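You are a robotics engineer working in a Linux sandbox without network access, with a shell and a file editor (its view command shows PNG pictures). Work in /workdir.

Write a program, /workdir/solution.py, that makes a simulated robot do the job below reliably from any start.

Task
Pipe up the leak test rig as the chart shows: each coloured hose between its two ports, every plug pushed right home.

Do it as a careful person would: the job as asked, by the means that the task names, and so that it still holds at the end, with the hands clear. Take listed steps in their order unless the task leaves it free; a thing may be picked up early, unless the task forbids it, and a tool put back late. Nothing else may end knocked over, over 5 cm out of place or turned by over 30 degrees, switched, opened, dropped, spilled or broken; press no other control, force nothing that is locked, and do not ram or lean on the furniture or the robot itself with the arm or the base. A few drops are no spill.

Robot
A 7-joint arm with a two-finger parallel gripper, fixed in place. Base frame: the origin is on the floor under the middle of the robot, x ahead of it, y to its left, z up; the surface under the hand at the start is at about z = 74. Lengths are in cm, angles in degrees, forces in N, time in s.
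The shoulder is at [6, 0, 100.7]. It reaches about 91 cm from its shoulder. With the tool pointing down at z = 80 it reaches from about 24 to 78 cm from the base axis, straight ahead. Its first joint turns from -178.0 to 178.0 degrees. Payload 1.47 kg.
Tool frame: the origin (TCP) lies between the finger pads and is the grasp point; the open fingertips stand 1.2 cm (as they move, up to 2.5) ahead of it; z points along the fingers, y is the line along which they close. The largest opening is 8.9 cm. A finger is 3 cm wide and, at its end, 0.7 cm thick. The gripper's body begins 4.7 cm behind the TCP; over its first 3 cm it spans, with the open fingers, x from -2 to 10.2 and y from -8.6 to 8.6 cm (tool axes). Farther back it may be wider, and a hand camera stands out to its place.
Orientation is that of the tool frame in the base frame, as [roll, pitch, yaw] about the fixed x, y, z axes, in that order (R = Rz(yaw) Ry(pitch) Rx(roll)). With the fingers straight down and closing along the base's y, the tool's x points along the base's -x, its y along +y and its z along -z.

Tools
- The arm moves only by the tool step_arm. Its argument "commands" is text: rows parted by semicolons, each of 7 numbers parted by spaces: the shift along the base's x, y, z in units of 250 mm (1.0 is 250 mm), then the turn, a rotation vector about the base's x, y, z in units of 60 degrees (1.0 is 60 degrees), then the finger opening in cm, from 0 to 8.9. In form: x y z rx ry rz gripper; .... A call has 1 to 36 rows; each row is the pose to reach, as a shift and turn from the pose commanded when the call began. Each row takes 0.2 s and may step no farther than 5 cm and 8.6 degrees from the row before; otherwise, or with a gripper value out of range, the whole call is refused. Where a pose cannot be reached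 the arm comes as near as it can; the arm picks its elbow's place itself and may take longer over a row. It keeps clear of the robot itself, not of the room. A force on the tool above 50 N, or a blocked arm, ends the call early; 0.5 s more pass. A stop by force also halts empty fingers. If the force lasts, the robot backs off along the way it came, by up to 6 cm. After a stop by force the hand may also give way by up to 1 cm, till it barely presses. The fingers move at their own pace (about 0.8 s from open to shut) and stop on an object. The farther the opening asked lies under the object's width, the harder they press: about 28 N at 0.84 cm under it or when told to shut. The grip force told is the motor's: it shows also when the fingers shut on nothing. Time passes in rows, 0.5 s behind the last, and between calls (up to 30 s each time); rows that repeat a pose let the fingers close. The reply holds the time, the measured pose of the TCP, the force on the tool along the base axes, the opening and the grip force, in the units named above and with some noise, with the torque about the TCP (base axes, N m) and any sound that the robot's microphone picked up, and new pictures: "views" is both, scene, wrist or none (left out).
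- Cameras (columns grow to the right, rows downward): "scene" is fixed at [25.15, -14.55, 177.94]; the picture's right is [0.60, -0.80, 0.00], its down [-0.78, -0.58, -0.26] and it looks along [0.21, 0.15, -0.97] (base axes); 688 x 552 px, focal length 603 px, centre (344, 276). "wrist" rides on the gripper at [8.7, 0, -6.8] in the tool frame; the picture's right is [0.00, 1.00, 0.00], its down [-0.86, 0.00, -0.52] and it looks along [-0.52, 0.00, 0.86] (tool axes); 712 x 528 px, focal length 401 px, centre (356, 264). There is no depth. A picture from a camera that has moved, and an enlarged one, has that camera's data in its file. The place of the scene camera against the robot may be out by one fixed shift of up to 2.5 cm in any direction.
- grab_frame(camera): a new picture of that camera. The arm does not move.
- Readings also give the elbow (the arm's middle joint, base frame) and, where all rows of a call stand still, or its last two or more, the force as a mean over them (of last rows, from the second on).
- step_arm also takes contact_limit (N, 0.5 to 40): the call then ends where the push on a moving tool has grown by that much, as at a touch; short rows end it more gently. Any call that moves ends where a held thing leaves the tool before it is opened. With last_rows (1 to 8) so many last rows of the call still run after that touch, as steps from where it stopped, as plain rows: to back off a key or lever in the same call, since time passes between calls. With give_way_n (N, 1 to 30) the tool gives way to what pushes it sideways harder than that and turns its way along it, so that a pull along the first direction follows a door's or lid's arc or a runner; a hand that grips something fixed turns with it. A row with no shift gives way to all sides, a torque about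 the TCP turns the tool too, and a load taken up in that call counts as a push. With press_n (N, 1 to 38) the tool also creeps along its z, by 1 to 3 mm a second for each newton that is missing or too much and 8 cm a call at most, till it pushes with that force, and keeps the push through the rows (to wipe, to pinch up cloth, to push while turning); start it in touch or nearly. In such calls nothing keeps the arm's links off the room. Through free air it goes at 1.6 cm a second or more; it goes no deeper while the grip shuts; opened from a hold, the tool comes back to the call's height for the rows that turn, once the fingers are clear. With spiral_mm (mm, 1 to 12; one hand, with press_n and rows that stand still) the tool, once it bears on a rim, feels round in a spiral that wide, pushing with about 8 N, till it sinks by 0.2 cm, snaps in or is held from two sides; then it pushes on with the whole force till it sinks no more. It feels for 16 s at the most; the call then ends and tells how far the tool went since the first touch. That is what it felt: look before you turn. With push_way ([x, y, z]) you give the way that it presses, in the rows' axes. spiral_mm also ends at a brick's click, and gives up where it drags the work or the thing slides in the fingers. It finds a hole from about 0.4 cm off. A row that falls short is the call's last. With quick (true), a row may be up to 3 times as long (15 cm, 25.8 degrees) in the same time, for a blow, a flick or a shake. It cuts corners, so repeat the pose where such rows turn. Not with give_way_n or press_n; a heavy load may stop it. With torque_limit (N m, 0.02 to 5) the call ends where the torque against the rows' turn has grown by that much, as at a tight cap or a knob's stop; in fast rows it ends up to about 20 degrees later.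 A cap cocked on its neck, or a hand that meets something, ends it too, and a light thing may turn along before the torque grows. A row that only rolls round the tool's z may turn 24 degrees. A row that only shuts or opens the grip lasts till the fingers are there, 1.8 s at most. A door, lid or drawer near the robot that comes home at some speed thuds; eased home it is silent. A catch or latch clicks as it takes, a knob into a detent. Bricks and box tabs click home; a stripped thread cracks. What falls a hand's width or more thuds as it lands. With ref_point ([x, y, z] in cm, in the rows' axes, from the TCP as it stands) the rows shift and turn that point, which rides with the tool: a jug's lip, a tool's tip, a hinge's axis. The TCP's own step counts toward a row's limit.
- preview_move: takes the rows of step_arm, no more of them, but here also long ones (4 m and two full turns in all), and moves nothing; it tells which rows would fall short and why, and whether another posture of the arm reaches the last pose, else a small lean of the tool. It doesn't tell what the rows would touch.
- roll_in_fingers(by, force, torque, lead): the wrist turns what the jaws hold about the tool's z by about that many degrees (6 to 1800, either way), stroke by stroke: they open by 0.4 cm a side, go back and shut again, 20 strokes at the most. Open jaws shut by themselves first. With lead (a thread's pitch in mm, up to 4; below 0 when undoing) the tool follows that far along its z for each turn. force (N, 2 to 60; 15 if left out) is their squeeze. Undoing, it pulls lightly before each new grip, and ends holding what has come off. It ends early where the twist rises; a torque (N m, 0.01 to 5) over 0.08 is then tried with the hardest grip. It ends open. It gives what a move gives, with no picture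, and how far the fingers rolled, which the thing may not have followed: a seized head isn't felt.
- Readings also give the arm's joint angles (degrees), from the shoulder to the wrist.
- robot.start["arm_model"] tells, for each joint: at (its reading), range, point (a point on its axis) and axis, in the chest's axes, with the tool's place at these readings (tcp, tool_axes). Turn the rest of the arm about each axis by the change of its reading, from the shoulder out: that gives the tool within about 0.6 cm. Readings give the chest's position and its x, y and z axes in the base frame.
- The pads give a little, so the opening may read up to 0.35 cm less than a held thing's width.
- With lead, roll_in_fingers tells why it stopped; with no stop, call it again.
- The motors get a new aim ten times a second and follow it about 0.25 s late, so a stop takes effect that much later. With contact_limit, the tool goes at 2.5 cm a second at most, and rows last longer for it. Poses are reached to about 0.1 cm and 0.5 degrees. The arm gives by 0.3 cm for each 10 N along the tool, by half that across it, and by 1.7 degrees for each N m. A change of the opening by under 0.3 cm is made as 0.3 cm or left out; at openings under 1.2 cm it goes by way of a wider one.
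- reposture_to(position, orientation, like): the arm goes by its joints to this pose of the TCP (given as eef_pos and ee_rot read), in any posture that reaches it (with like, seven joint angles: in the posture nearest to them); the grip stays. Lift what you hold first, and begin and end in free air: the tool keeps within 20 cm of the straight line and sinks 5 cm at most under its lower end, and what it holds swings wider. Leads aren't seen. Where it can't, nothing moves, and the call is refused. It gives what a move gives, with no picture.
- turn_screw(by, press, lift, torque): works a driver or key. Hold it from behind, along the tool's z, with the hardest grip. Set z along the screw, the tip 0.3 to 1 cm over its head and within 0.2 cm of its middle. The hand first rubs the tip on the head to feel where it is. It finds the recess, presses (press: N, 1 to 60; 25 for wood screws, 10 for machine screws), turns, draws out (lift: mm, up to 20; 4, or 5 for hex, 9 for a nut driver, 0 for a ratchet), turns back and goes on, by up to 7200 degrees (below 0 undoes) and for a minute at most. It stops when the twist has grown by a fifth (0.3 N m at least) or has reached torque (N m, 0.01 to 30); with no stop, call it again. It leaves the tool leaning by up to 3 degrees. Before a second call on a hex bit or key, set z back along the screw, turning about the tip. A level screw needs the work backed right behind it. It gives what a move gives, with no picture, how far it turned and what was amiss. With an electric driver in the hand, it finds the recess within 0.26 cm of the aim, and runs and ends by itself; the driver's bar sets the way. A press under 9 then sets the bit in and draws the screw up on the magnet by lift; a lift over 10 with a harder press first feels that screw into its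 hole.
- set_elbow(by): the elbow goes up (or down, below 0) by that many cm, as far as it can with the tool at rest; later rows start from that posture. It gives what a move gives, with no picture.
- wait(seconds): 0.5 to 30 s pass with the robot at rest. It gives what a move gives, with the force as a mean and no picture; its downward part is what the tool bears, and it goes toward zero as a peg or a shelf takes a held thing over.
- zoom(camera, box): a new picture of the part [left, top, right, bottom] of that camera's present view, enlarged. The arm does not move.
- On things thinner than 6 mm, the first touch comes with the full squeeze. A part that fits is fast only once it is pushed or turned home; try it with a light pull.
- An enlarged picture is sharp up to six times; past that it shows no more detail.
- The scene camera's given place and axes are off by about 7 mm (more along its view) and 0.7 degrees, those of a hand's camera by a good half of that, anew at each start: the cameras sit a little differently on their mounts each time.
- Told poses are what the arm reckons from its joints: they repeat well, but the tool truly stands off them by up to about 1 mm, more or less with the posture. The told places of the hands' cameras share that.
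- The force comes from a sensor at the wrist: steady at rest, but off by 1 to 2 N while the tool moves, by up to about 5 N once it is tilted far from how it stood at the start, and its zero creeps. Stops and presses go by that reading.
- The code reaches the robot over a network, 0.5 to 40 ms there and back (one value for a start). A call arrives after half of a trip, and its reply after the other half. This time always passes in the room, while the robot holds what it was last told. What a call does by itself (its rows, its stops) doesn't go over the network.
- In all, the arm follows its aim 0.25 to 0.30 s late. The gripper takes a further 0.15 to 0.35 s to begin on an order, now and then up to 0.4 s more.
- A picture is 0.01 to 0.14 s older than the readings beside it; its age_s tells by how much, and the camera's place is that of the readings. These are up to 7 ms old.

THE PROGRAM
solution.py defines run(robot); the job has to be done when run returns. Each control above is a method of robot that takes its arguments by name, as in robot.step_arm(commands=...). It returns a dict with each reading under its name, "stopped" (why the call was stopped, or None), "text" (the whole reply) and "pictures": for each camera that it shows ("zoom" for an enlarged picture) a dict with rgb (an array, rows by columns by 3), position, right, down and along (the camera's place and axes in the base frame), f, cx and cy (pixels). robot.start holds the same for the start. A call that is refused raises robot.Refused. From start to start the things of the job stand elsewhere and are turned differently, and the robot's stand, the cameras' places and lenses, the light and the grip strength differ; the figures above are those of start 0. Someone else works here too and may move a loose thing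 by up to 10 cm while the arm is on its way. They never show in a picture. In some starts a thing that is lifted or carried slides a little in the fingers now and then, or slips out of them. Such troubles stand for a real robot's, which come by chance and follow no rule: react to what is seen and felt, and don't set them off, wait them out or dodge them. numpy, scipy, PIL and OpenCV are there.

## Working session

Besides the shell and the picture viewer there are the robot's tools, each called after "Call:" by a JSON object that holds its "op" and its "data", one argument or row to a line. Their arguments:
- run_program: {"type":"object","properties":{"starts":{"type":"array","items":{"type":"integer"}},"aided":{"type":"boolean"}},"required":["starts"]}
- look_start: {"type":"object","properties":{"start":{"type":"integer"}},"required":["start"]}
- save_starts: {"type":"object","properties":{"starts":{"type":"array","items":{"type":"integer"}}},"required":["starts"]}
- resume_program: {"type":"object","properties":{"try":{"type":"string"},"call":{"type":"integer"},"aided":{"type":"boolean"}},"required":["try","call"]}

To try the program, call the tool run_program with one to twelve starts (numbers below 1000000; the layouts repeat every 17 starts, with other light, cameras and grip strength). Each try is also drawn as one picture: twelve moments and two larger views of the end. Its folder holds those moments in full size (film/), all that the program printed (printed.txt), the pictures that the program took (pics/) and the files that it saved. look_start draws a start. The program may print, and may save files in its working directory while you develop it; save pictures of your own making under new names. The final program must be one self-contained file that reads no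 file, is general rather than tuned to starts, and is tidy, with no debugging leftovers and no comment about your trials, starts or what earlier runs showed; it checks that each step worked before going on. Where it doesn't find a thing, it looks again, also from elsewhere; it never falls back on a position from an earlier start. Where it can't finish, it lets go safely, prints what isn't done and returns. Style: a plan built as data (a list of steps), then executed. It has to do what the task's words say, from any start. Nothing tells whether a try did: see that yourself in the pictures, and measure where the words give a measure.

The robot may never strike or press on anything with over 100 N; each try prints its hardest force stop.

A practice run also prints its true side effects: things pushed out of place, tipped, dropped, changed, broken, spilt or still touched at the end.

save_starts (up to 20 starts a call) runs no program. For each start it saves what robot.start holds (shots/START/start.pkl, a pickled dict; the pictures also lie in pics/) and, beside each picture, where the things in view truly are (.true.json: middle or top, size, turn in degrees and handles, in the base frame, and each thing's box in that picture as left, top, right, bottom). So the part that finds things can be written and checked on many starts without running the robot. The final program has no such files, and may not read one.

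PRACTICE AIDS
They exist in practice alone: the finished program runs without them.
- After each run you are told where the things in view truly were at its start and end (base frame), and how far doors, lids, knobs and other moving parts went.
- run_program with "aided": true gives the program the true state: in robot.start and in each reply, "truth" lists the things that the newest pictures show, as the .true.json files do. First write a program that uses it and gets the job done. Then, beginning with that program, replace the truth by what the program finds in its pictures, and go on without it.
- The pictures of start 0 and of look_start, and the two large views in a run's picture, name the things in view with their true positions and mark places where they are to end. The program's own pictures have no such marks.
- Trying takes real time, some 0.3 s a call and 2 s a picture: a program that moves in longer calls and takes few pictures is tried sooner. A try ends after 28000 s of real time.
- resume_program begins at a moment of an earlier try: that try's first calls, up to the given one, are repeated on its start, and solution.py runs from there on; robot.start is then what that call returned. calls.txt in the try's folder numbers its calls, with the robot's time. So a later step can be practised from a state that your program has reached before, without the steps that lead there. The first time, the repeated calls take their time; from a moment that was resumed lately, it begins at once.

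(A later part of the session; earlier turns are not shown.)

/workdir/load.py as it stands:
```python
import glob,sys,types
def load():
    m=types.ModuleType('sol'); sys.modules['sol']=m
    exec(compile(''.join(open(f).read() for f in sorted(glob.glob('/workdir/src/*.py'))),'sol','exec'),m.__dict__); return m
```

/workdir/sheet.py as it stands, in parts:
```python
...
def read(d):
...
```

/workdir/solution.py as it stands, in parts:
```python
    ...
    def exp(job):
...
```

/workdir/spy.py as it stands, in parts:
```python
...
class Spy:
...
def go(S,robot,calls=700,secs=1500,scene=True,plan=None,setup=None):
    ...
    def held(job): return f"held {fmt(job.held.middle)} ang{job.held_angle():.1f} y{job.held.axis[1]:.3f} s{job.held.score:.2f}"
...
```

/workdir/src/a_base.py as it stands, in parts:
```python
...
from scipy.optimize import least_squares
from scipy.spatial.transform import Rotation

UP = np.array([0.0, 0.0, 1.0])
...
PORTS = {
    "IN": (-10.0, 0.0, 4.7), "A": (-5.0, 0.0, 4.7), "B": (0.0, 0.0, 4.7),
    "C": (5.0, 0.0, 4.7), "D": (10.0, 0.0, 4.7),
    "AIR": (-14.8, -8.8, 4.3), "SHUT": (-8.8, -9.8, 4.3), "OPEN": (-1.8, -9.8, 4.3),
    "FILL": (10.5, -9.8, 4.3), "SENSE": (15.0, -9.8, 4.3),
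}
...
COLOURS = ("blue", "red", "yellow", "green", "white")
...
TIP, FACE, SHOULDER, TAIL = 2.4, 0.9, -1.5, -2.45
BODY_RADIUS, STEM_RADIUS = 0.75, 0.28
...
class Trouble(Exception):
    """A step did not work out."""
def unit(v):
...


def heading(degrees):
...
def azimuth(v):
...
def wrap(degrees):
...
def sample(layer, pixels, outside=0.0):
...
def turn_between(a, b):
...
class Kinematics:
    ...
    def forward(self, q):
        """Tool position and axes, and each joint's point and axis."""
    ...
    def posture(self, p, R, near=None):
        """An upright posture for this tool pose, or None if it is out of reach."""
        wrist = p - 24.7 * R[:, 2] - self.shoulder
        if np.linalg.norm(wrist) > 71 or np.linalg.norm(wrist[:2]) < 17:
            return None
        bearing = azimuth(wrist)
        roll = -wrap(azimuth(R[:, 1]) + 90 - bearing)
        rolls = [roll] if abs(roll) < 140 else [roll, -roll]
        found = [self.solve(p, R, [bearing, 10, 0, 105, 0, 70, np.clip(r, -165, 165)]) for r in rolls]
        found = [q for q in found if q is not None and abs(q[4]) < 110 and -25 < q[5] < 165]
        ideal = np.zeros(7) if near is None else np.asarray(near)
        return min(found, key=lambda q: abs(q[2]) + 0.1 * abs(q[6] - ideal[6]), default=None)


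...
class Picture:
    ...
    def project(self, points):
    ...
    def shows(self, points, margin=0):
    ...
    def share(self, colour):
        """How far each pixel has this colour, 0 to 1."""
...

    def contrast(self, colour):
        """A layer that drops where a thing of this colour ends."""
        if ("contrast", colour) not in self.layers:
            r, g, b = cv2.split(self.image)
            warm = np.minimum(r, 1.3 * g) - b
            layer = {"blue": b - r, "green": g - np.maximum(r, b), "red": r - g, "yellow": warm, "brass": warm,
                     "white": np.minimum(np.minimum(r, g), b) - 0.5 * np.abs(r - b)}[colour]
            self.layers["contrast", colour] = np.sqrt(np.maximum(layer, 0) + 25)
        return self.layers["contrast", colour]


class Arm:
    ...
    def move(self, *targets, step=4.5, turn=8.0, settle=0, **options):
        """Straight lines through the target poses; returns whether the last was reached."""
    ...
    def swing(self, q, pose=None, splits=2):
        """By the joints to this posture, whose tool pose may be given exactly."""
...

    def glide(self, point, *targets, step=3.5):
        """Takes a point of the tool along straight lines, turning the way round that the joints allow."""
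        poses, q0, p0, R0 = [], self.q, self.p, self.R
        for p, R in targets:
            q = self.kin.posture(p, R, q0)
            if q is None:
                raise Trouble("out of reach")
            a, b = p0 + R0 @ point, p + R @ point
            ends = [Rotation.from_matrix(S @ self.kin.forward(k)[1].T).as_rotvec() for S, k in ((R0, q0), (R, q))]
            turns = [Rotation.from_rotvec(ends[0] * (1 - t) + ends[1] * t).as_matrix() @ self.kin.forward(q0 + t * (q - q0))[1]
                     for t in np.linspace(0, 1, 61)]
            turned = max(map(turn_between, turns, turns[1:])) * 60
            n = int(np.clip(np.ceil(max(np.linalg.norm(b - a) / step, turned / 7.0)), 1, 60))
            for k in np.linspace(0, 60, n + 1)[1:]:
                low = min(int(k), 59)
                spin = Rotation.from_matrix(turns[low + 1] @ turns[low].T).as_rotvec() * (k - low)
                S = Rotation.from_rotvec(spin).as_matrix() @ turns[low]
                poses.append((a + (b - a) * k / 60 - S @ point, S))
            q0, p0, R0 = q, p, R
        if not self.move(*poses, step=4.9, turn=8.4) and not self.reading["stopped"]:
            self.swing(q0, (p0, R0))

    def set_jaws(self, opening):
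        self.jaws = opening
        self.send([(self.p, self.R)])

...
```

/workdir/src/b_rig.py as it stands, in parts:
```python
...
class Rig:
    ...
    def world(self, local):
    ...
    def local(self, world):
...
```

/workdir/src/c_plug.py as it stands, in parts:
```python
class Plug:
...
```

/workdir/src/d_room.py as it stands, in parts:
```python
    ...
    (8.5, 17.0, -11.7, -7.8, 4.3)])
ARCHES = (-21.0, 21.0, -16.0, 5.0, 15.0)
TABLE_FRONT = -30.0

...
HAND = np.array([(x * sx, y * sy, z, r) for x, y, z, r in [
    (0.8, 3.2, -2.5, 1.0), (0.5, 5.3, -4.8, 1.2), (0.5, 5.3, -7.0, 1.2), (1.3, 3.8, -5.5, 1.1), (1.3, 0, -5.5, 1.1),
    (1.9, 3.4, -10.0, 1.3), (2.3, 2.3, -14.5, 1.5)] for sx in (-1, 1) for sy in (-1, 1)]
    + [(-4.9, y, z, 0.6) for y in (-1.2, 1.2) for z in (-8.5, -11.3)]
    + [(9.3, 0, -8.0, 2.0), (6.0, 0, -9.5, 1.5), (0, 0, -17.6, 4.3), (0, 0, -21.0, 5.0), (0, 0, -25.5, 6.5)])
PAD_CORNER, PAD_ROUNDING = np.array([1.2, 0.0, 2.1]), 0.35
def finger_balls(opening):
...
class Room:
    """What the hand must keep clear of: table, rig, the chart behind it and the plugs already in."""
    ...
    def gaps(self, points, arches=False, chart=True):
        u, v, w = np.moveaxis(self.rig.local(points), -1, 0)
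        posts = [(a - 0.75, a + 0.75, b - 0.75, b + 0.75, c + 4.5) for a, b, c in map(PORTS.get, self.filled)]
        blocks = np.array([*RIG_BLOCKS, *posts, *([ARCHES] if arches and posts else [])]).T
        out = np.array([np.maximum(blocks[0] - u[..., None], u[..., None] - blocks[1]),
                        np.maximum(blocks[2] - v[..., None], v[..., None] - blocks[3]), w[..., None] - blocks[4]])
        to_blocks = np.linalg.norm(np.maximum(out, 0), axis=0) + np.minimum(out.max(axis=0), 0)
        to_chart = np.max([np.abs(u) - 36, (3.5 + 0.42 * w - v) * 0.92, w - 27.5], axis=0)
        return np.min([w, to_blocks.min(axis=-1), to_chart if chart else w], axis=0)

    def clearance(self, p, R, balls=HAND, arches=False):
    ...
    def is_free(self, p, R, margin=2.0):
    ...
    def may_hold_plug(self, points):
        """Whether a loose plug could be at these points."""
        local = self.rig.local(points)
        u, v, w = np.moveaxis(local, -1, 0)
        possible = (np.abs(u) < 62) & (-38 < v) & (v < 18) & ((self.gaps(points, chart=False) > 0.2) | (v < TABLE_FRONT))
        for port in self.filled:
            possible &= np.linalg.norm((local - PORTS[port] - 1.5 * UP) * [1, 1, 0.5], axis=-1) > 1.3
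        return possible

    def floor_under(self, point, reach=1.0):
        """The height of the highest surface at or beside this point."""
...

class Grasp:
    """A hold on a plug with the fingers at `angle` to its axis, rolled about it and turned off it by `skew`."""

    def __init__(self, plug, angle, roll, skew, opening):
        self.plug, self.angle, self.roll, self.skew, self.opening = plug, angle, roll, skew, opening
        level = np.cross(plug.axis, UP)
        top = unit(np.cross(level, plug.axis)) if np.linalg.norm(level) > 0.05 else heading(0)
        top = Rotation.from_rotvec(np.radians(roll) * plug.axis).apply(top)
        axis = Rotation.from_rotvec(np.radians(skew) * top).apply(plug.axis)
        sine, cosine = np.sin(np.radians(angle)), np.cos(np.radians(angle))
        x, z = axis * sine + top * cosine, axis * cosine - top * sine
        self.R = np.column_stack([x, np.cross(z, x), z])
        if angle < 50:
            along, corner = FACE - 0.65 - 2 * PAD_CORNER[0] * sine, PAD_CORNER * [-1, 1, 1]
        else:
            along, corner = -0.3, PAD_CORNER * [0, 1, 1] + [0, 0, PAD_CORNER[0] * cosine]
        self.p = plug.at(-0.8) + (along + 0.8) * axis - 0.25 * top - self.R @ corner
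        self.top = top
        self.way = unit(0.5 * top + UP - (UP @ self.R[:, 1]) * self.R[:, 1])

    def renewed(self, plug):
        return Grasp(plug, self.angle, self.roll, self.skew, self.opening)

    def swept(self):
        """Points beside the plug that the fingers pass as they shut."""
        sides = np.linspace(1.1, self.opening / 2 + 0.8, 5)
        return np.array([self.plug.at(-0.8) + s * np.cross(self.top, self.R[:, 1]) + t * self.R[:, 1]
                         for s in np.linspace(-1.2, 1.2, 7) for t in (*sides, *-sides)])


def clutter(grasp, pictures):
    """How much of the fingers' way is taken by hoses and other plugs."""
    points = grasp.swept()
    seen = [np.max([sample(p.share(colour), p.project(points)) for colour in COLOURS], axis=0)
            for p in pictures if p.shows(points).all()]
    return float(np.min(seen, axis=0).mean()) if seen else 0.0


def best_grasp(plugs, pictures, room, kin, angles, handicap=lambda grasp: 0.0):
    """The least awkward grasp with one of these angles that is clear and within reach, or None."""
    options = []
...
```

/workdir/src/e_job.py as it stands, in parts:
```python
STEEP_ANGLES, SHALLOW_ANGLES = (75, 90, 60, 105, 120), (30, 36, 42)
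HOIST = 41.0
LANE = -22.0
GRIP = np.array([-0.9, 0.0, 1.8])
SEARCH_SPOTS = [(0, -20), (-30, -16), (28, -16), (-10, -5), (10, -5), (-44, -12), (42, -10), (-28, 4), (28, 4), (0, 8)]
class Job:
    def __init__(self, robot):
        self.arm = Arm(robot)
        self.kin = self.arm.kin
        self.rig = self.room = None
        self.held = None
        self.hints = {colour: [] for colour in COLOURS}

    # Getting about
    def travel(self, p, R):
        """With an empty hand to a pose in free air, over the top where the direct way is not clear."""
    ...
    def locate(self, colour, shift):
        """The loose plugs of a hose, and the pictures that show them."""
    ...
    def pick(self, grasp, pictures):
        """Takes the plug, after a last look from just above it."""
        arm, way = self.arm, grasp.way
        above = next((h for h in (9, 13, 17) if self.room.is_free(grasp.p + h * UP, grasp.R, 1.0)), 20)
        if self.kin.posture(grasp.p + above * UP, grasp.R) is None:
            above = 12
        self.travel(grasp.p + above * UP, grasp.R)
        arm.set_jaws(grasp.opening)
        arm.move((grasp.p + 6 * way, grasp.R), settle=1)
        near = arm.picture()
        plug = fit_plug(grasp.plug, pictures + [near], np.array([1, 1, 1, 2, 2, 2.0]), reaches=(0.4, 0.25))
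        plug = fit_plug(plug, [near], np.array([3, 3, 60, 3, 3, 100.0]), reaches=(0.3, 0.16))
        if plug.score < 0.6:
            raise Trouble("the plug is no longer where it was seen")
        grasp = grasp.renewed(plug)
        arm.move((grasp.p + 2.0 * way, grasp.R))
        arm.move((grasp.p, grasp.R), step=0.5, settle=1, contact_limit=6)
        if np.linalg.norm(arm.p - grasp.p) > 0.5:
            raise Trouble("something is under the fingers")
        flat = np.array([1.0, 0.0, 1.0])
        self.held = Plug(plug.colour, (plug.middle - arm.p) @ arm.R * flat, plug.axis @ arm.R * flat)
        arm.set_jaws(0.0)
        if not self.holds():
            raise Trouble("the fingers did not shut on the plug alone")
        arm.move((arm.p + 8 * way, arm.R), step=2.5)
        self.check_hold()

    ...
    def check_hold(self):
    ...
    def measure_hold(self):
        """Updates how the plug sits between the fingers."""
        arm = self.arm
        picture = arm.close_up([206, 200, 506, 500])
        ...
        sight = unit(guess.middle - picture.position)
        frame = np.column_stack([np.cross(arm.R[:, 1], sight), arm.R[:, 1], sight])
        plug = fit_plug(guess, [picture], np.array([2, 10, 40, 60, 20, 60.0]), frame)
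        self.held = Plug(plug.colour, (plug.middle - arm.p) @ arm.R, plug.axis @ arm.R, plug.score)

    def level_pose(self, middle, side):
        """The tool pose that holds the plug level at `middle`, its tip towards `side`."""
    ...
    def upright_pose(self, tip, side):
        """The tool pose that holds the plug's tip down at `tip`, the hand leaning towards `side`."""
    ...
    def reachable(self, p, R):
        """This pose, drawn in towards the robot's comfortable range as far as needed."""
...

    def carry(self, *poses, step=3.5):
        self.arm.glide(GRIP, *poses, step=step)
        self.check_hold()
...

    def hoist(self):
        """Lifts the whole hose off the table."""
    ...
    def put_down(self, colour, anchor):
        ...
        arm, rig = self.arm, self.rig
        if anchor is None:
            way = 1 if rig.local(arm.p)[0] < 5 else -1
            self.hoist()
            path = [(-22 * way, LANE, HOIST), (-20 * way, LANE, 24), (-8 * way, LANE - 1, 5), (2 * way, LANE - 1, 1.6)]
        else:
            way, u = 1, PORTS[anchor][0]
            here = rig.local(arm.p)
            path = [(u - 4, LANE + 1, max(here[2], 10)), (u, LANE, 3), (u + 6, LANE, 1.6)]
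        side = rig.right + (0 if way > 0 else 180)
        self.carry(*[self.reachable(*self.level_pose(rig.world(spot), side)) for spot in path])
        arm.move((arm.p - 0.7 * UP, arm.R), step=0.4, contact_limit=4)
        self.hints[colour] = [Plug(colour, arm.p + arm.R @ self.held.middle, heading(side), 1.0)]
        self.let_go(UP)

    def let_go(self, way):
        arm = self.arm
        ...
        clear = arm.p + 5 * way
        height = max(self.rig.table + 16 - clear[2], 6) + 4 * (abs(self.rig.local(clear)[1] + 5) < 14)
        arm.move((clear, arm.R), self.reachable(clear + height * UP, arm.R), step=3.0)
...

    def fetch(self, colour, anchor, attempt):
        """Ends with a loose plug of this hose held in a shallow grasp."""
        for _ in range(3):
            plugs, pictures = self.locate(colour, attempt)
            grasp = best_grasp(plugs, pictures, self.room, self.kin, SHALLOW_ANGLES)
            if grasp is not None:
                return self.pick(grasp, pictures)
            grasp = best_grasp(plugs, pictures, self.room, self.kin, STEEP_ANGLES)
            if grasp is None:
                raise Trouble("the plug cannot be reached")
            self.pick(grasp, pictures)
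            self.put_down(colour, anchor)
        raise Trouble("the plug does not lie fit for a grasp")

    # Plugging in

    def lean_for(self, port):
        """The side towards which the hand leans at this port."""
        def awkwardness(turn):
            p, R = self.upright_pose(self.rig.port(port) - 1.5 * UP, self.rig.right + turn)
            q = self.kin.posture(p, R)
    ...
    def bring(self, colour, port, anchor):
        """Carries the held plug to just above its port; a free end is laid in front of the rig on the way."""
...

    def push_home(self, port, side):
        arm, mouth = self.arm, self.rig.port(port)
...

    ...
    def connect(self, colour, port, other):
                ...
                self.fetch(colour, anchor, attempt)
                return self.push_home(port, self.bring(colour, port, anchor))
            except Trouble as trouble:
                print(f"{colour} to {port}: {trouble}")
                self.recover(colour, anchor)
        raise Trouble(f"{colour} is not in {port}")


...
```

View /workdir/my/sheet.png

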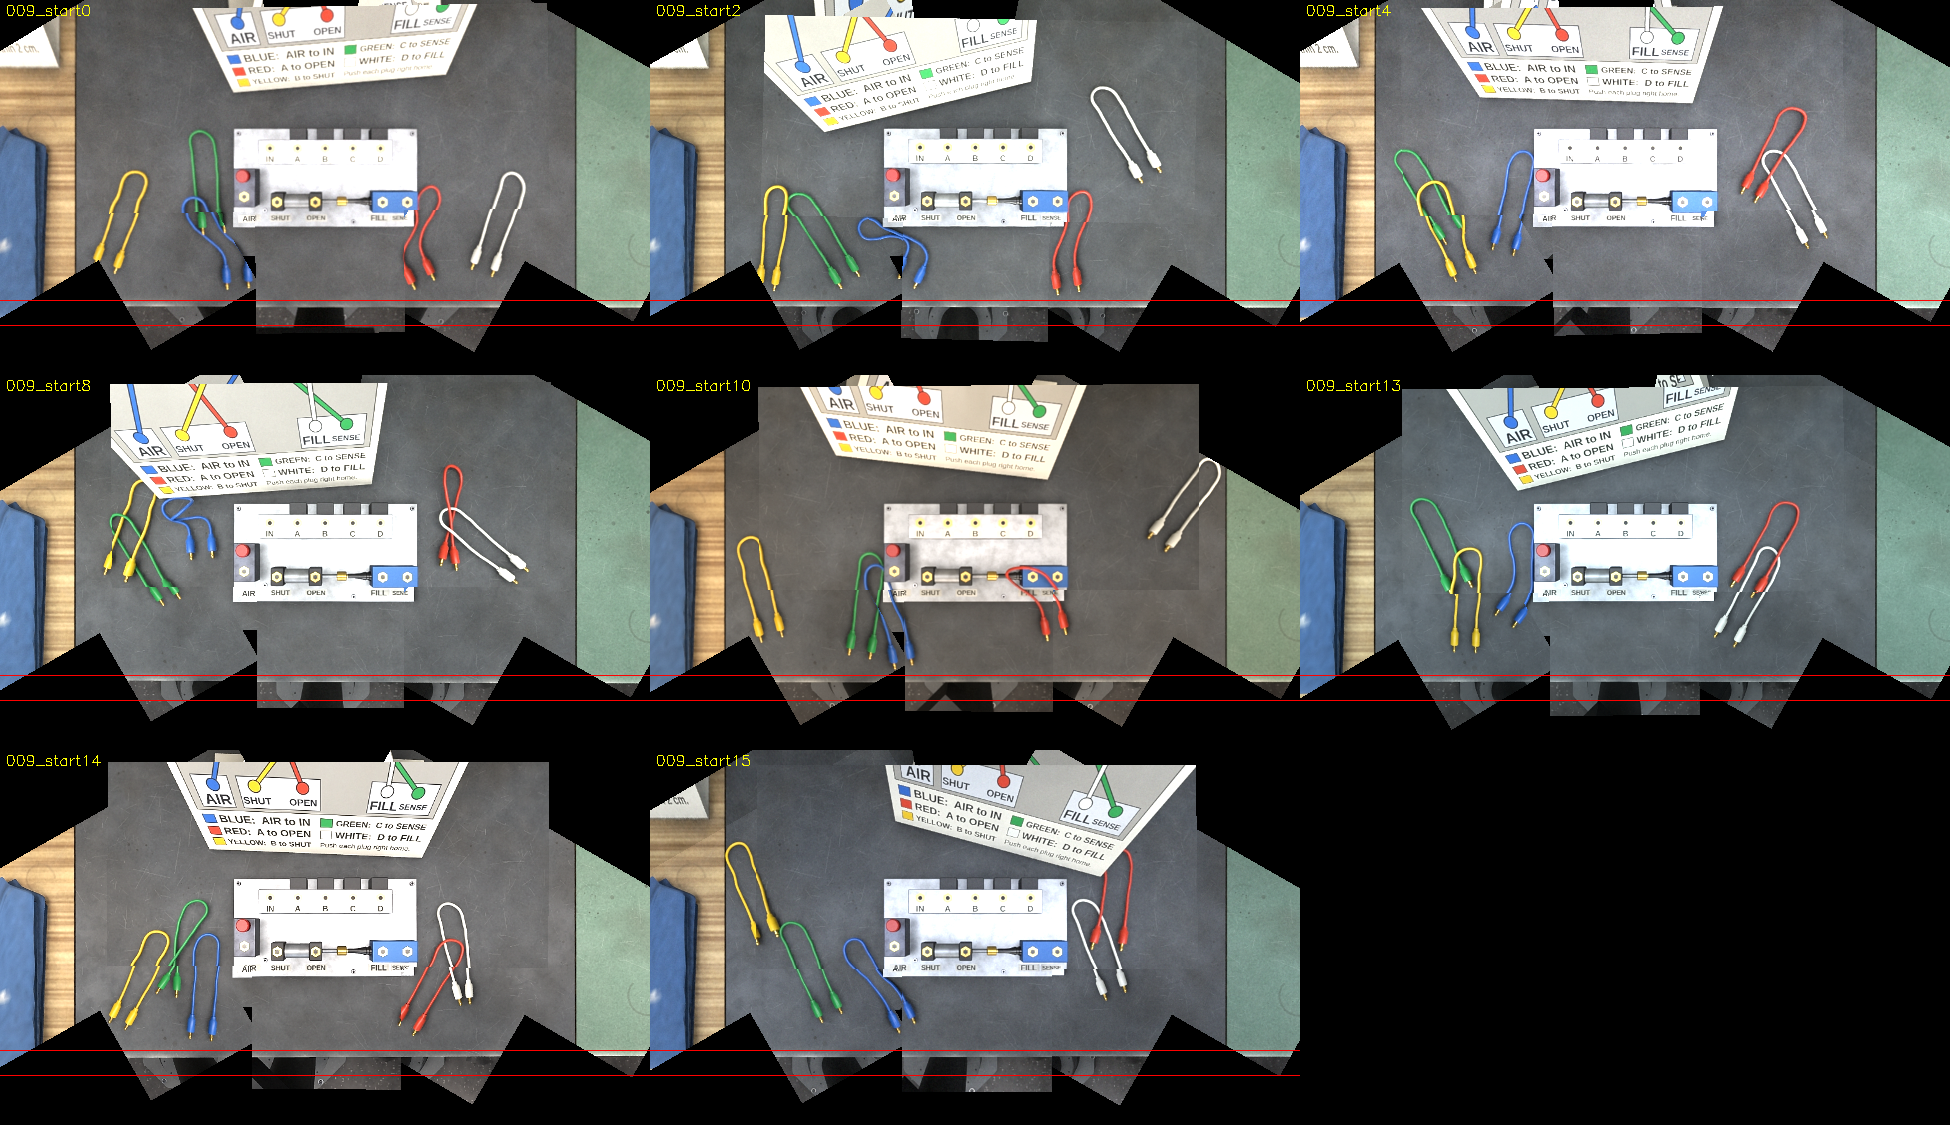

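```bash
cd /workdir; python3 - <<'E'
s=open('src/a_base.py').read()
s=s.replace("if np.linalg.norm(wrist) > 71 or np.linalg.norm(wrist[:2]) < 17:","if not 32 < np.linalg.norm(wrist) < 71 or np.linalg.norm(wrist[:2]) < 19:")
s=s.replace("found = [q for q in found if q is not None and abs(q[4]) < 110 and -25 < q[5] < 165]","found = [q for q in found if q is not None and q[1] > -55 and abs(q[2]) < 30 and abs(q[4]) < 110 and -25 < q[5] < 165]")
old=s[s.index('    def glide('):s.index('    def set_jaws')]
new='''    def glide(self, point, *targets, step=3.5, ease=0):
        """Takes a point of the tool along straight lines, turning the way round that the joints allow.

        The pace rises and falls over `ease` rows, so that a hanging hose does not swing."""
        q0, p0, R0 = self.q, self.p, self.R
        places, turns = [p0 + R0 @ point], [R0]
        for p, R in targets:
            q = self.kin.posture(p, R, q0)
            if q is None:
                raise Trouble("out of reach")
            slack = [Rotation.from_matrix(S @ self.kin.forward(k)[1].T).as_rotvec() for S, k in ((R0, q0), (R, q))]
            for t in np.linspace(0, 1, 21)[1:]:
                places.append((1 - t) * (p0 + R0 @ point) + t * (p + R @ point))
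                correction = Rotation.from_rotvec((1 - t) * slack[0] + t * slack[1]).as_matrix()
                turns.append(correction @ self.kin.forward(q0 + t * (q - q0))[1])
            q0, p0, R0 = q, p, R
        rows = np.maximum(np.linalg.norm(np.diff(places, axis=0), axis=1) / step,
                          np.array(list(map(turn_between, turns, turns[1:]))) / 7.0)
        knots = np.r_[0, np.cumsum(rows + 1e-6)]
        pace = np.convolve(np.ones(int(np.ceil(knots[-1]))), np.ones(ease + 1))
        times = np.minimum(np.cumsum(pace) / pace.sum(), 1) * knots[-1]
        axes = Slerp(knots, Rotation.from_matrix(turns))(times).as_matrix()
        path = np.column_stack([np.interp(times, knots, column) for column in np.transpose(places)])
        if not self.move(*zip(path - axes @ point, axes), step=4.9, turn=8.4) and not self.reading["stopped"]:
            self.swing(q0, (p0, R0))

'''
s=s.replace(old,new).replace("import Rotation\n","import Rotation, Slerp\n").replace("from scipy.spatial.transform","from scipy.spatial import cKDTree\nfrom scipy.spatial.transform")
open('src/a_base.py','w').write(s)

s=open('src/d_room.py').read()
s=s.replace("ARCHES = (-21.0, 21.0, -16.0, 5.0, 15.0)\nTABLE_FRONT = -30.0","ARCHES = (-22.0, 22.0, -15.0, 5.0, 21.0)\nTABLE_FRONT = -31.3\nPEDESTAL_RADIUS = 22.0")
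s=s.replace("        return np.min([w, to_blocks.min(axis=-1), to_chart if chart else w], axis=0)",
"""        to_table = np.maximum(w, np.minimum(TABLE_FRONT - v, np.linalg.norm(points[..., :2], axis=-1) - PEDESTAL_RADIUS))
        return np.min([to_table, to_blocks.min(axis=-1), to_chart if chart else to_table], axis=0)""")
s=s.replace("(-38 < v) & (v < 18) & ((self.gaps(points, chart=False) > 0.2) | (v < TABLE_FRONT))","(-40 < v) & (v < 18) & ((self.gaps(points, chart=False) > 0.2) | (v < TABLE_FRONT))")
s=s[:s.index('class Grasp')]+'''class Grasp:
    """A hold on a plug with the fingers at `angle` to its axis, rolled about it and turned off it by `skew`."""

    def __init__(self, plug, angle, roll=0, skew=0, opening=3.0, shift=0.0):
        self.plug, self.angle, self.roll, self.skew, self.opening, self.shift = plug, angle, roll, skew, opening, shift
        level = np.cross(plug.axis, UP)
        top = unit(np.cross(level, plug.axis)) if np.linalg.norm(level) > 0.02 else heading(0)
        self.top = top = top * np.cos(np.radians(roll)) + np.cross(plug.axis, top) * np.sin(np.radians(roll))
        axis = plug.axis * np.cos(np.radians(skew)) + np.cross(top, plug.axis) * np.sin(np.radians(skew))
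        sine, cosine = np.sin(np.radians(angle)), np.cos(np.radians(angle))
        x, y, z = axis * sine + top * cosine, np.cross(axis, top), axis * cosine - top * sine
        self.R = np.column_stack([x, y, z])
        if angle < 50:
            along, corner = FACE - 0.65 - 2 * PAD_CORNER[0] * sine, PAD_CORNER * [-1, 1, 1]
        else:
            along, corner = -0.3, PAD_CORNER * [0, 1, 1] + [0, 0, PAD_CORNER[0] * abs(cosine) / sine]
        self.p = plug.at(-0.8) + (along + shift + 0.8) * axis - 0.25 * top - self.R @ corner
        self.way = unit(0.5 * top + UP - (UP @ y) * y)

    def renewed(self, plug):
        return Grasp(plug, self.angle, self.roll, self.skew, self.opening, self.shift)

    def swept(self):
        """Points beside the plug that the fingers pass as they shut."""
        sides = np.linspace(1.1, self.opening / 2 + 0.8, 5)
        along, across = np.meshgrid(np.linspace(-1.2, 1.2, 7), np.r_[sides, -sides])
        return self.plug.at(-0.8) + np.outer(along, np.cross(self.top, self.R[:, 1])) + np.outer(across, self.R[:, 1])

    def is_clear(self, room, dig=0.15):
        return all(room.clearance(self.p + d * self.way, self.R) > 0.6
                   and room.clearance(self.p + d * self.way, self.R, finger_balls(self.opening)) > -dig for d in (0, 2, 6))

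    def is_in_reach(self, kin):
        q = kin.posture(self.p, self.R)
        return q is not None and abs(q[6]) < 170 and kin.posture(self.p + 6 * self.way + 4 * UP, self.R) is not None


def clutter(grasp, pictures):
    """How much of the fingers' way is taken by hoses and other plugs."""
    points = grasp.swept()
    seen = [sample(p.hoses(), p.project(points)) for p in pictures if p.shows(points).all()]
    return float(np.min(seen, axis=0).mean()) if seen else 0.0


def raised_hose(plug, pictures, room):
    """Points where both pictures show this plug's hose off the ground, as a search tree."""
    steps = np.arange(-20, 20, 0.7)
    grid = np.stack(np.meshgrid(steps, steps, np.arange(1.6, 24, 0.7)), axis=-1).reshape(-1, 3)
    grid += plug.at(-6) * [1, 1, 0] + room.rig.table * UP
    for picture in pictures:
        scale = picture.f / np.linalg.norm(plug.middle - picture.position)
        grid = grid[sample(picture.strands(plug.colour, scale), picture.project(grid)) > 0.5]
    grid = grid[np.linalg.norm(grid - plug.middle, axis=1) > 3.2]
    return cKDTree(np.vstack([grid[room.gaps(grid, chart=False) > 1.0], [plug.middle - 99 * UP]]))


def best_grasp(plugs, pictures, room, kin, angles, avoid=()):
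    """The least awkward grasp with one of these angles that is clear and within reach, or None."""
    options, shallow = [], angles[0] < 50
    for plug in plugs:
        steep, hose = abs(plug.axis[2]), raised_hose(plug, pictures, room)
        rolls = range(-180, 180, 15) if steep > 0.6 else (0, -10, 10, -20, 20, -32, 32, -45, 45)
        for roll, skew, opening in itertools.product(rolls, (0, -12, 12, -22, 22), (3.0, 2.3)):
            if abs(skew) > 12 and opening < 3:
                continue
            base = (12 * clutter(Grasp(plug, angles[0], roll, skew, opening), pictures) + abs(skew) / 12
                    + abs(roll) / 30 * (1 - steep) + (3.0 - opening) + 4 * (1 - plug.score))
            for (rank, angle), shift in itertools.product(enumerate(angles), (0.0,) if shallow else (0.0, 1.0)):
                grasp = Grasp(plug, angle, roll, skew, opening, shift)
                balls = grasp.p + HAND[:, :3] @ grasp.R.T + np.array([0, 2.5])[:, None, None] * grasp.way
                bend = np.clip(0.4 + HAND[:, 3] - hose.query(balls)[0], 0, 2)
                nearness = np.exp(-np.linalg.norm(balls - plug.middle, axis=-1) / 12)
                grasp.cost = base + 0.6 * rank + shift + 3 * min((bend * nearness).sum(axis=1).max(), 1.5)
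                grasp.cost += sum(2.0 for old in avoid if np.linalg.norm(old.p - grasp.p) < 3 and turn_between(old.R, grasp.R) < 14)
                options.append(grasp)
    options.sort(key=lambda g: g.cost)
    for dig in (0.15,) if shallow else (0.15, 0.6):
        for grasp in itertools.islice((g for g in options if g.is_clear(room, dig)), 150):
            if grasp.is_in_reach(kin):
                return grasp
    return None


def leading(plugs):
    """Of a hose that lies as a U, the plug with the other on its right: plugged in, its hose bends to the front."""
    if len(plugs) == 2 and plugs[0].axis @ plugs[1].axis > 0.2:
        side = np.cross(plugs[0].axis + plugs[1].axis, UP) @ (plugs[1].middle - plugs[0].middle)
        return [plugs[0] if side > 0 else plugs[1]]
    return plugs
'''
open('src/d_room.py','w').write(s)

s=open('src/a_base.py').read()
s=s.replace('''    def contrast(self, colour):''','''    def hoses(self):
        """How far each pixel has the colour of any hose."""
        if "hoses" not in self.layers:
            self.layers["hoses"] = np.max([self.share(colour) for colour in COLOURS], axis=0)
        return self.layers["hoses"]

    def strands(self, colour, scale):
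        """The thin things of this colour, a little widened; `scale` is in pixels for each cm."""
        def disc(width):
            return cv2.getStructuringElement(cv2.MORPH_ELLIPSE, (int(width * scale) | 1,) * 2)
        mask = (self.share(colour) > 0.5).astype(np.uint8)
        broad = cv2.dilate(cv2.morphologyEx(mask, cv2.MORPH_OPEN, disc(2.0)), disc(1.0))
        thin = cv2.morphologyEx(mask & (1 - broad), cv2.MORPH_OPEN, disc(0.25))
        return cv2.dilate(thin, disc(0.4)).astype(np.float32)

    def contrast(self, colour):''')
open('src/a_base.py','w').write(s)

s=open('src/e_job.py').read()
old=s[s.index('    def carry('):s.index('    def let_go')]
new='''    def carry(self, *poses, **pace):
        self.arm.glide(GRIP, *[self.reachable(*pose) for pose in poses], **pace)
        self.check_hold()
        if self.arm.reading["stopped"]:
            raise Trouble("the hand was stopped while carrying")

    def held_plug(self):
        return Plug(self.held.colour, self.arm.p + self.arm.R @ self.held.middle, self.arm.R @ self.held.axis, 1.0)

    def lay_by(self, plug, anchor):
        """The nearest clear place where the plug would lie fit for a shallow grasp."""
        rig = self.rig
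        u, v, _ = rig.local(plug.middle)
        facing = azimuth(plug.axis) - rig.right
        if anchor is not None:
            u, v, facing = PORTS[anchor][0] + 11, -20, 0
        others = np.array([rig.local(p.at(s))[:2] for colour, seen in self.hints.items() if colour != plug.colour
                           for p in seen for s in (0, -5)] + [(99, 99)])

        def effort(option):
            a, b, turn = option
            crowding = np.maximum(6 - np.linalg.norm(others - (a, b), axis=1), 0).sum()
            return np.hypot(a - u, b - v) + 0.15 * abs(wrap(turn - facing)) + 4 * crowding

        for a, b, turn in sorted(itertools.product(range(-42, 43, 3), (-14, -17, -20, -23), range(-180, 180, 15)), key=effort):
            place = Plug(plug.colour, rig.world((a, b, BODY_RADIUS)), heading(rig.right + turn), 1.0)
            grasps = [Grasp(place, angle, 0, skew) for angle, skew in ((30, 0), (36, -15), (36, 15))]
            if (self.room.floor_under(place.middle, 3.0) == rig.table and all(g.is_clear(self.room) for g in grasps)
                    and all(g.is_in_reach(self.kin) for g in grasps)
                    and self.kin.posture(*self.level_pose(place.middle, rig.right + turn)) is not None):
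                return place
        raise Trouble("there is no place to lay the plug")

    def put_down(self, anchor):
        """Draws the held plug to a place where it can be taken with a shallow grasp, and leaves it there."""
        arm, plug = self.arm, self.held_plug()
        place = self.lay_by(plug, anchor)
        side, before = azimuth(place.axis), place.at(-4)
        height = 3.5 + max(self.room.floor_under(plug.middle + t * (before - plug.middle), 4.0) for t in np.linspace(0, 1, 9))
        rise = max(height - plug.middle[2], 0.0) * UP
        self.carry((arm.p + rise, arm.R), self.level_pose(before * [1, 1, 0] + height * UP, side),
                   self.level_pose(place.middle + 0.9 * UP, side), step=2.5)
        arm.move((arm.p - 0.8 * UP, arm.R), step=0.4, contact_limit=4)
        self.hints[plug.colour] = [place]
        self.let_go(UP)

'''
s=s.replace(old,new)
old=s[s.index('    def fetch('):s.index('    # Plugging in')]
new='''    def fetch(self, colour, anchor, attempt):
        """Ends with a loose plug of this hose held in a shallow grasp."""
        for moves in range(3):
            plugs, pictures = self.locate(colour, attempt)
            wanted = leading(plugs) if moves + attempt < 2 else plugs
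            for choice, angles in ((wanted, SHALLOW_ANGLES), (wanted, STEEP_ANGLES), (plugs, STEEP_ANGLES)):
                grasp = best_grasp(choice, pictures, self.room, self.kin, angles, self.failed)
                if grasp is not None:
                    break
            else:
                raise Trouble("the plug cannot be reached")
            self.failed.append(grasp)
            self.pick(grasp, pictures)
            self.failed.pop()
            if angles is SHALLOW_ANGLES:
                return
            self.put_down(anchor)
        raise Trouble("the plug does not lie fit for a grasp")

'''
s=s.replace(old,new)
s=s.replace("        self.held = None\n        self.hints =","        self.held = None\n        self.failed = []\n        self.hints =")
old=s[s.index('        if anchor is None:\n            self.hoist()\n            path = [(u + 9'):s.index('    def push_home')]
new='''        if anchor is None:
            arm, (a, b, _) = self.arm, rig.local(self.arm.p)
            self.carry((rig.world((a, b + 4, 30)), arm.R), (rig.world((0.9 * a, -16, HOIST)), arm.R),
                       self.upright_pose(rig.world((u + 2, -15, HOIST - 5)), side), ease=5)
            path = [(u + 2, -15, 15), (u, v, w + 4)]
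            self.hints[colour] = [Plug(colour, rig.world((u + 6, -17, 1)), heading(rig.right), 1.0)]
        else:
            a, b, _ = PORTS[anchor]
            self.carry((rig.world((a + 3, min(b, v) - 6, 21)), self.arm.R))
            path = [((a + u) / 2 + 2, (b + v) / 2 - 2, 20), (u + 2, v, 17), (u, v, w + 4)]
        self.carry(*[self.upright_pose(rig.world(spot), side) for spot in path], step=2.5)
        return side

'''
s=s.replace(old,new)
s=s.replace("self.put_down(colour, anchor)","self.put_down(anchor)")
s=s.replace('''        self.held = Plug(plug.colour, (plug.middle - arm.p) @ arm.R, plug.axis @ arm.R, plug.score)''','''        self.held = Plug(plug.colour, (plug.middle - arm.p) @ arm.R, plug.axis @ arm.R, plug.score)
        self.held.middle[1] -= self.held.at(-0.9)[1]''')
s=s.replace("np.array([2, 10, 40, 60, 20, 60.0])","np.array([2, 2, 60, 90, 10, 90.0])")
s=s.replace('''                return self.push_home(port, self.bring(colour, port, anchor))
''','''                self.push_home(port, self.bring(colour, port, anchor))
                if anchor is not None:
                    self.hints[colour] = []
                return
''')
s=s.replace('''        above = next((h for h in (9, 13, 17) if self.room.is_free(grasp.p + h * UP, grasp.R, 1.0)), 20)
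        if self.kin.posture(grasp.p + above * UP, grasp.R) is None:
            above = 12
        self.travel(grasp.p + above * UP, grasp.R)
        arm.set_jaws(grasp.opening)
        arm.move((grasp.p + 6 * way, grasp.R), settle=1)
''','''        hover = grasp.p + 6 * way
        above = [p for p in hover + np.outer((4, 8, 12, 16), UP) if self.kin.posture(p, grasp.R) is not None]
        self.travel(next((p for p in above if self.room.is_free(p, grasp.R, 1.0)), above[-1]), grasp.R)
        arm.set_jaws(grasp.opening)
        arm.move((hover, grasp.R), settle=1)
''')
s=s.replace("LANE = -22.0\n","")
s=s.replace("max(self.rig.table + 16 - clear[2], 6) + 4 * (abs(self.rig.local(clear)[1] + 5) < 14)","max(self.rig.table + (25 if self.room.gaps(clear, arches=True) < 6 and self.room.filled else 14) - clear[2], 5)")
open('src/e_job.py','w').write(s)
E
cat > t7.py <<'E'
from load import load; S=load()
import pickle,numpy as np,time
L=pickle.load(open('my/layouts.pkl','rb'))
S.raised_hose=lambda plug,*a: S.cKDTree([plug.middle-99*S.UP])
class Rb: pass
for lay in range(17):
    s=lay if L[lay][0] else lay+17
    rb=Rb(); rb.start=pickle.load(open(f'shots/{s}/start.pkl','rb')); job=S.Job(rb); kin=job.kin
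    job.rig=rig=S.Rig(*L[s][0]); job.room=room=S.Room(rig); txt=''; t0=time.time()
    for col in S.COLOURS:
        for t in L[s][1]:
            if t['name']==col+' hose plug':
                c=np.array(t['centre'])+[0,0,.05]; a=S.heading(t['yaw']-90)
                if a@rig.axes[:,1]>0.2: a=-a
                job.hints[col].append(S.Plug(col,c,a,1.0))
    f=lambda p:f"({rig.local(p.middle)[0]:.0f},{rig.local(p.middle)[1]:.0f},{S.wrap(S.azimuth(p.axis)-rig.right):.0f})"
    for col,a,b in S.CHART:
        P=S.leading(job.hints[col])
        g=S.best_grasp(P,[],room,kin,(30,36,42))
        if g: txt+=f" {col[0]}:{g.angle},{g.cost:.1f}"
        else:
            g=S.best_grasp(P,[],room,kin,S.STEEP_ANGLES); job.held=S.Plug(col,(g.plug.middle-g.p)@g.R,g.plug.axis@g.R)
            txt+=f" {col[0]}:{g.angle}{f(P[0])}>{f(job.lay_by(P[0],None))}"
        job.hints[col]=[]; room.filled|={a,b}
    print(lay,txt,f'{time.time()-t0:.1f}')
E
python3 t7.py
```

```text
0  b:36,1.6 r:30,1.8 y:30,0.0 g:75(-21,-15,-85)>(-27,-23,-90) w:30,0.0 0.6
1  b:36,1.6 r:36,2.8 y:30,1.8 g:36,0.6 w:42,2.2 0.4
2  b:42,1.2 r:42,1.2 y:30,1.0 g:42,2.2 w:90(35,-2,-61)>(39,-17,-30) 0.8
3  b:75(-24,-10,-90)>(-24,-23,-90) r:42,1.2 y:30,0.0 g:90(-34,-8,-72)>(-36,-14,-150) w:36,0.6 1.0
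4  b:42,1.2 r:75(26,-9,-120)>(24,-14,-180) y:30,0.0 g:75(-34,-15,-60)>(-33,-14,0) w:42,1.2 1.2
5  b:75(-22,-7,-77)>(-27,-23,-90) r:75(26,-11,-70)>(27,-23,-75) y:75(-40,-12,-108)>(-39,-14,-150) g:75(-19,-20,-122)>(-18,-23,-165) w:36,1.6 1.5
6  b:42,2.2 r:30,0.0 y:30,0.0 g:75(-33,-10,-95)>(-33,-17,-135) w:42,2.2 0.6
7  b:36,2.4 r:30,0.0 y:30,0.0 g:75(-31,-3,-67)>(-27,-14,-15) w:30,0.0 0.8
8  b:75(-23,-4,-86)>(-24,-23,-90) r:75(25,-7,-81)>(27,-23,-75) y:75(-39,-9,-108)>(-42,-14,-150) g:75(-31,-13,-57)>(-30,-14,30) w:42,1.5 1.7
9  b:42,2.2 r:42,2.2 y:75(-41,-14,-83)>(-30,-23,-120) g:75(-35,-20,-72)>(-36,-20,-135) w:30,1.0 1.2
10  b:36,1.6 r:75(18,-19,-77)>(27,-23,-75) y:36,2.4 g:30,1.0 w:90(39,-3,-128)>(27,-14,-165) 1.3
11  b:75(-24,-7,-103)>(-18,-20,-165) r:75(28,-9,-91)>(27,-14,-150) y:30,0.0 g:36,0.6 w:75(41,-5,-125)>(30,-14,-150) 1.5
12  b:30,1.0 r:75(17,-22,-87)>(18,-23,-30) y:30,1.8 g:42,2.2 w:75(38,-7,-56)>(39,-17,-30) 1.0
13  b:75(-21,-18,-125)>(-24,-23,-135) r:75(27,-12,-119)>(30,-23,-90) y:36,0.6 g:75(-31,-10,-64)>(-27,-14,15) w:30,1.8 1.6
14  b:30,0.0 r:30,1.0 y:30,0.0 g:42,2.2 w:42,1.2 0.4
15  b:36,2.4 r:90(31,-8,-100)>(24,-23,-90) y:90(-38,-4,-69)>(-36,-23,-90) g:30,1.8 w:42,2.2 1.3
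16  b:36,1.6 r:75(26,-8,-79)>(33,-20,-45) y:30,0.0 g:75(-26,-18,-74)>(-24,-17,0) w:75(27,-18,-120)>(24,-20,-180) 1.6
```

```bash
cd /workdir; sed -i 's/0.15 \* abs(wrap(turn - facing))/0.25 * abs(wrap(turn - facing))/' src/e_job.py
cat > solution.py <<'E'
import sys
sys.path.insert(0,'/workdir')
from load import load; S=load()
import spy
def run(robot): spy.go(S,robot,calls=650,secs=1500)
E
cat > tr.sh <<'E'
#!/bin/bash
# short view of a trace
grep -v '^   [0-9]' $1/trace.txt | grep -v '^> \(locate\|hoist\|let_go\|push_home\|recover\|measure\|bring\|survey\)\|^    [a-z]\|^< connect\|^< pick\|^< bring lean 0' | sed -e 's/.*since the first touch: \(\[[^]]*\]\).*/      sank \1/' -e 's/ prior err.*//' -e 's/^< measure_hold held//' -e 's/^< locate//' -e 's/^> pick/  pick/' | cut -c1-${2:-190}
E
chmod +x tr.sh
```

```text
(no output)
```

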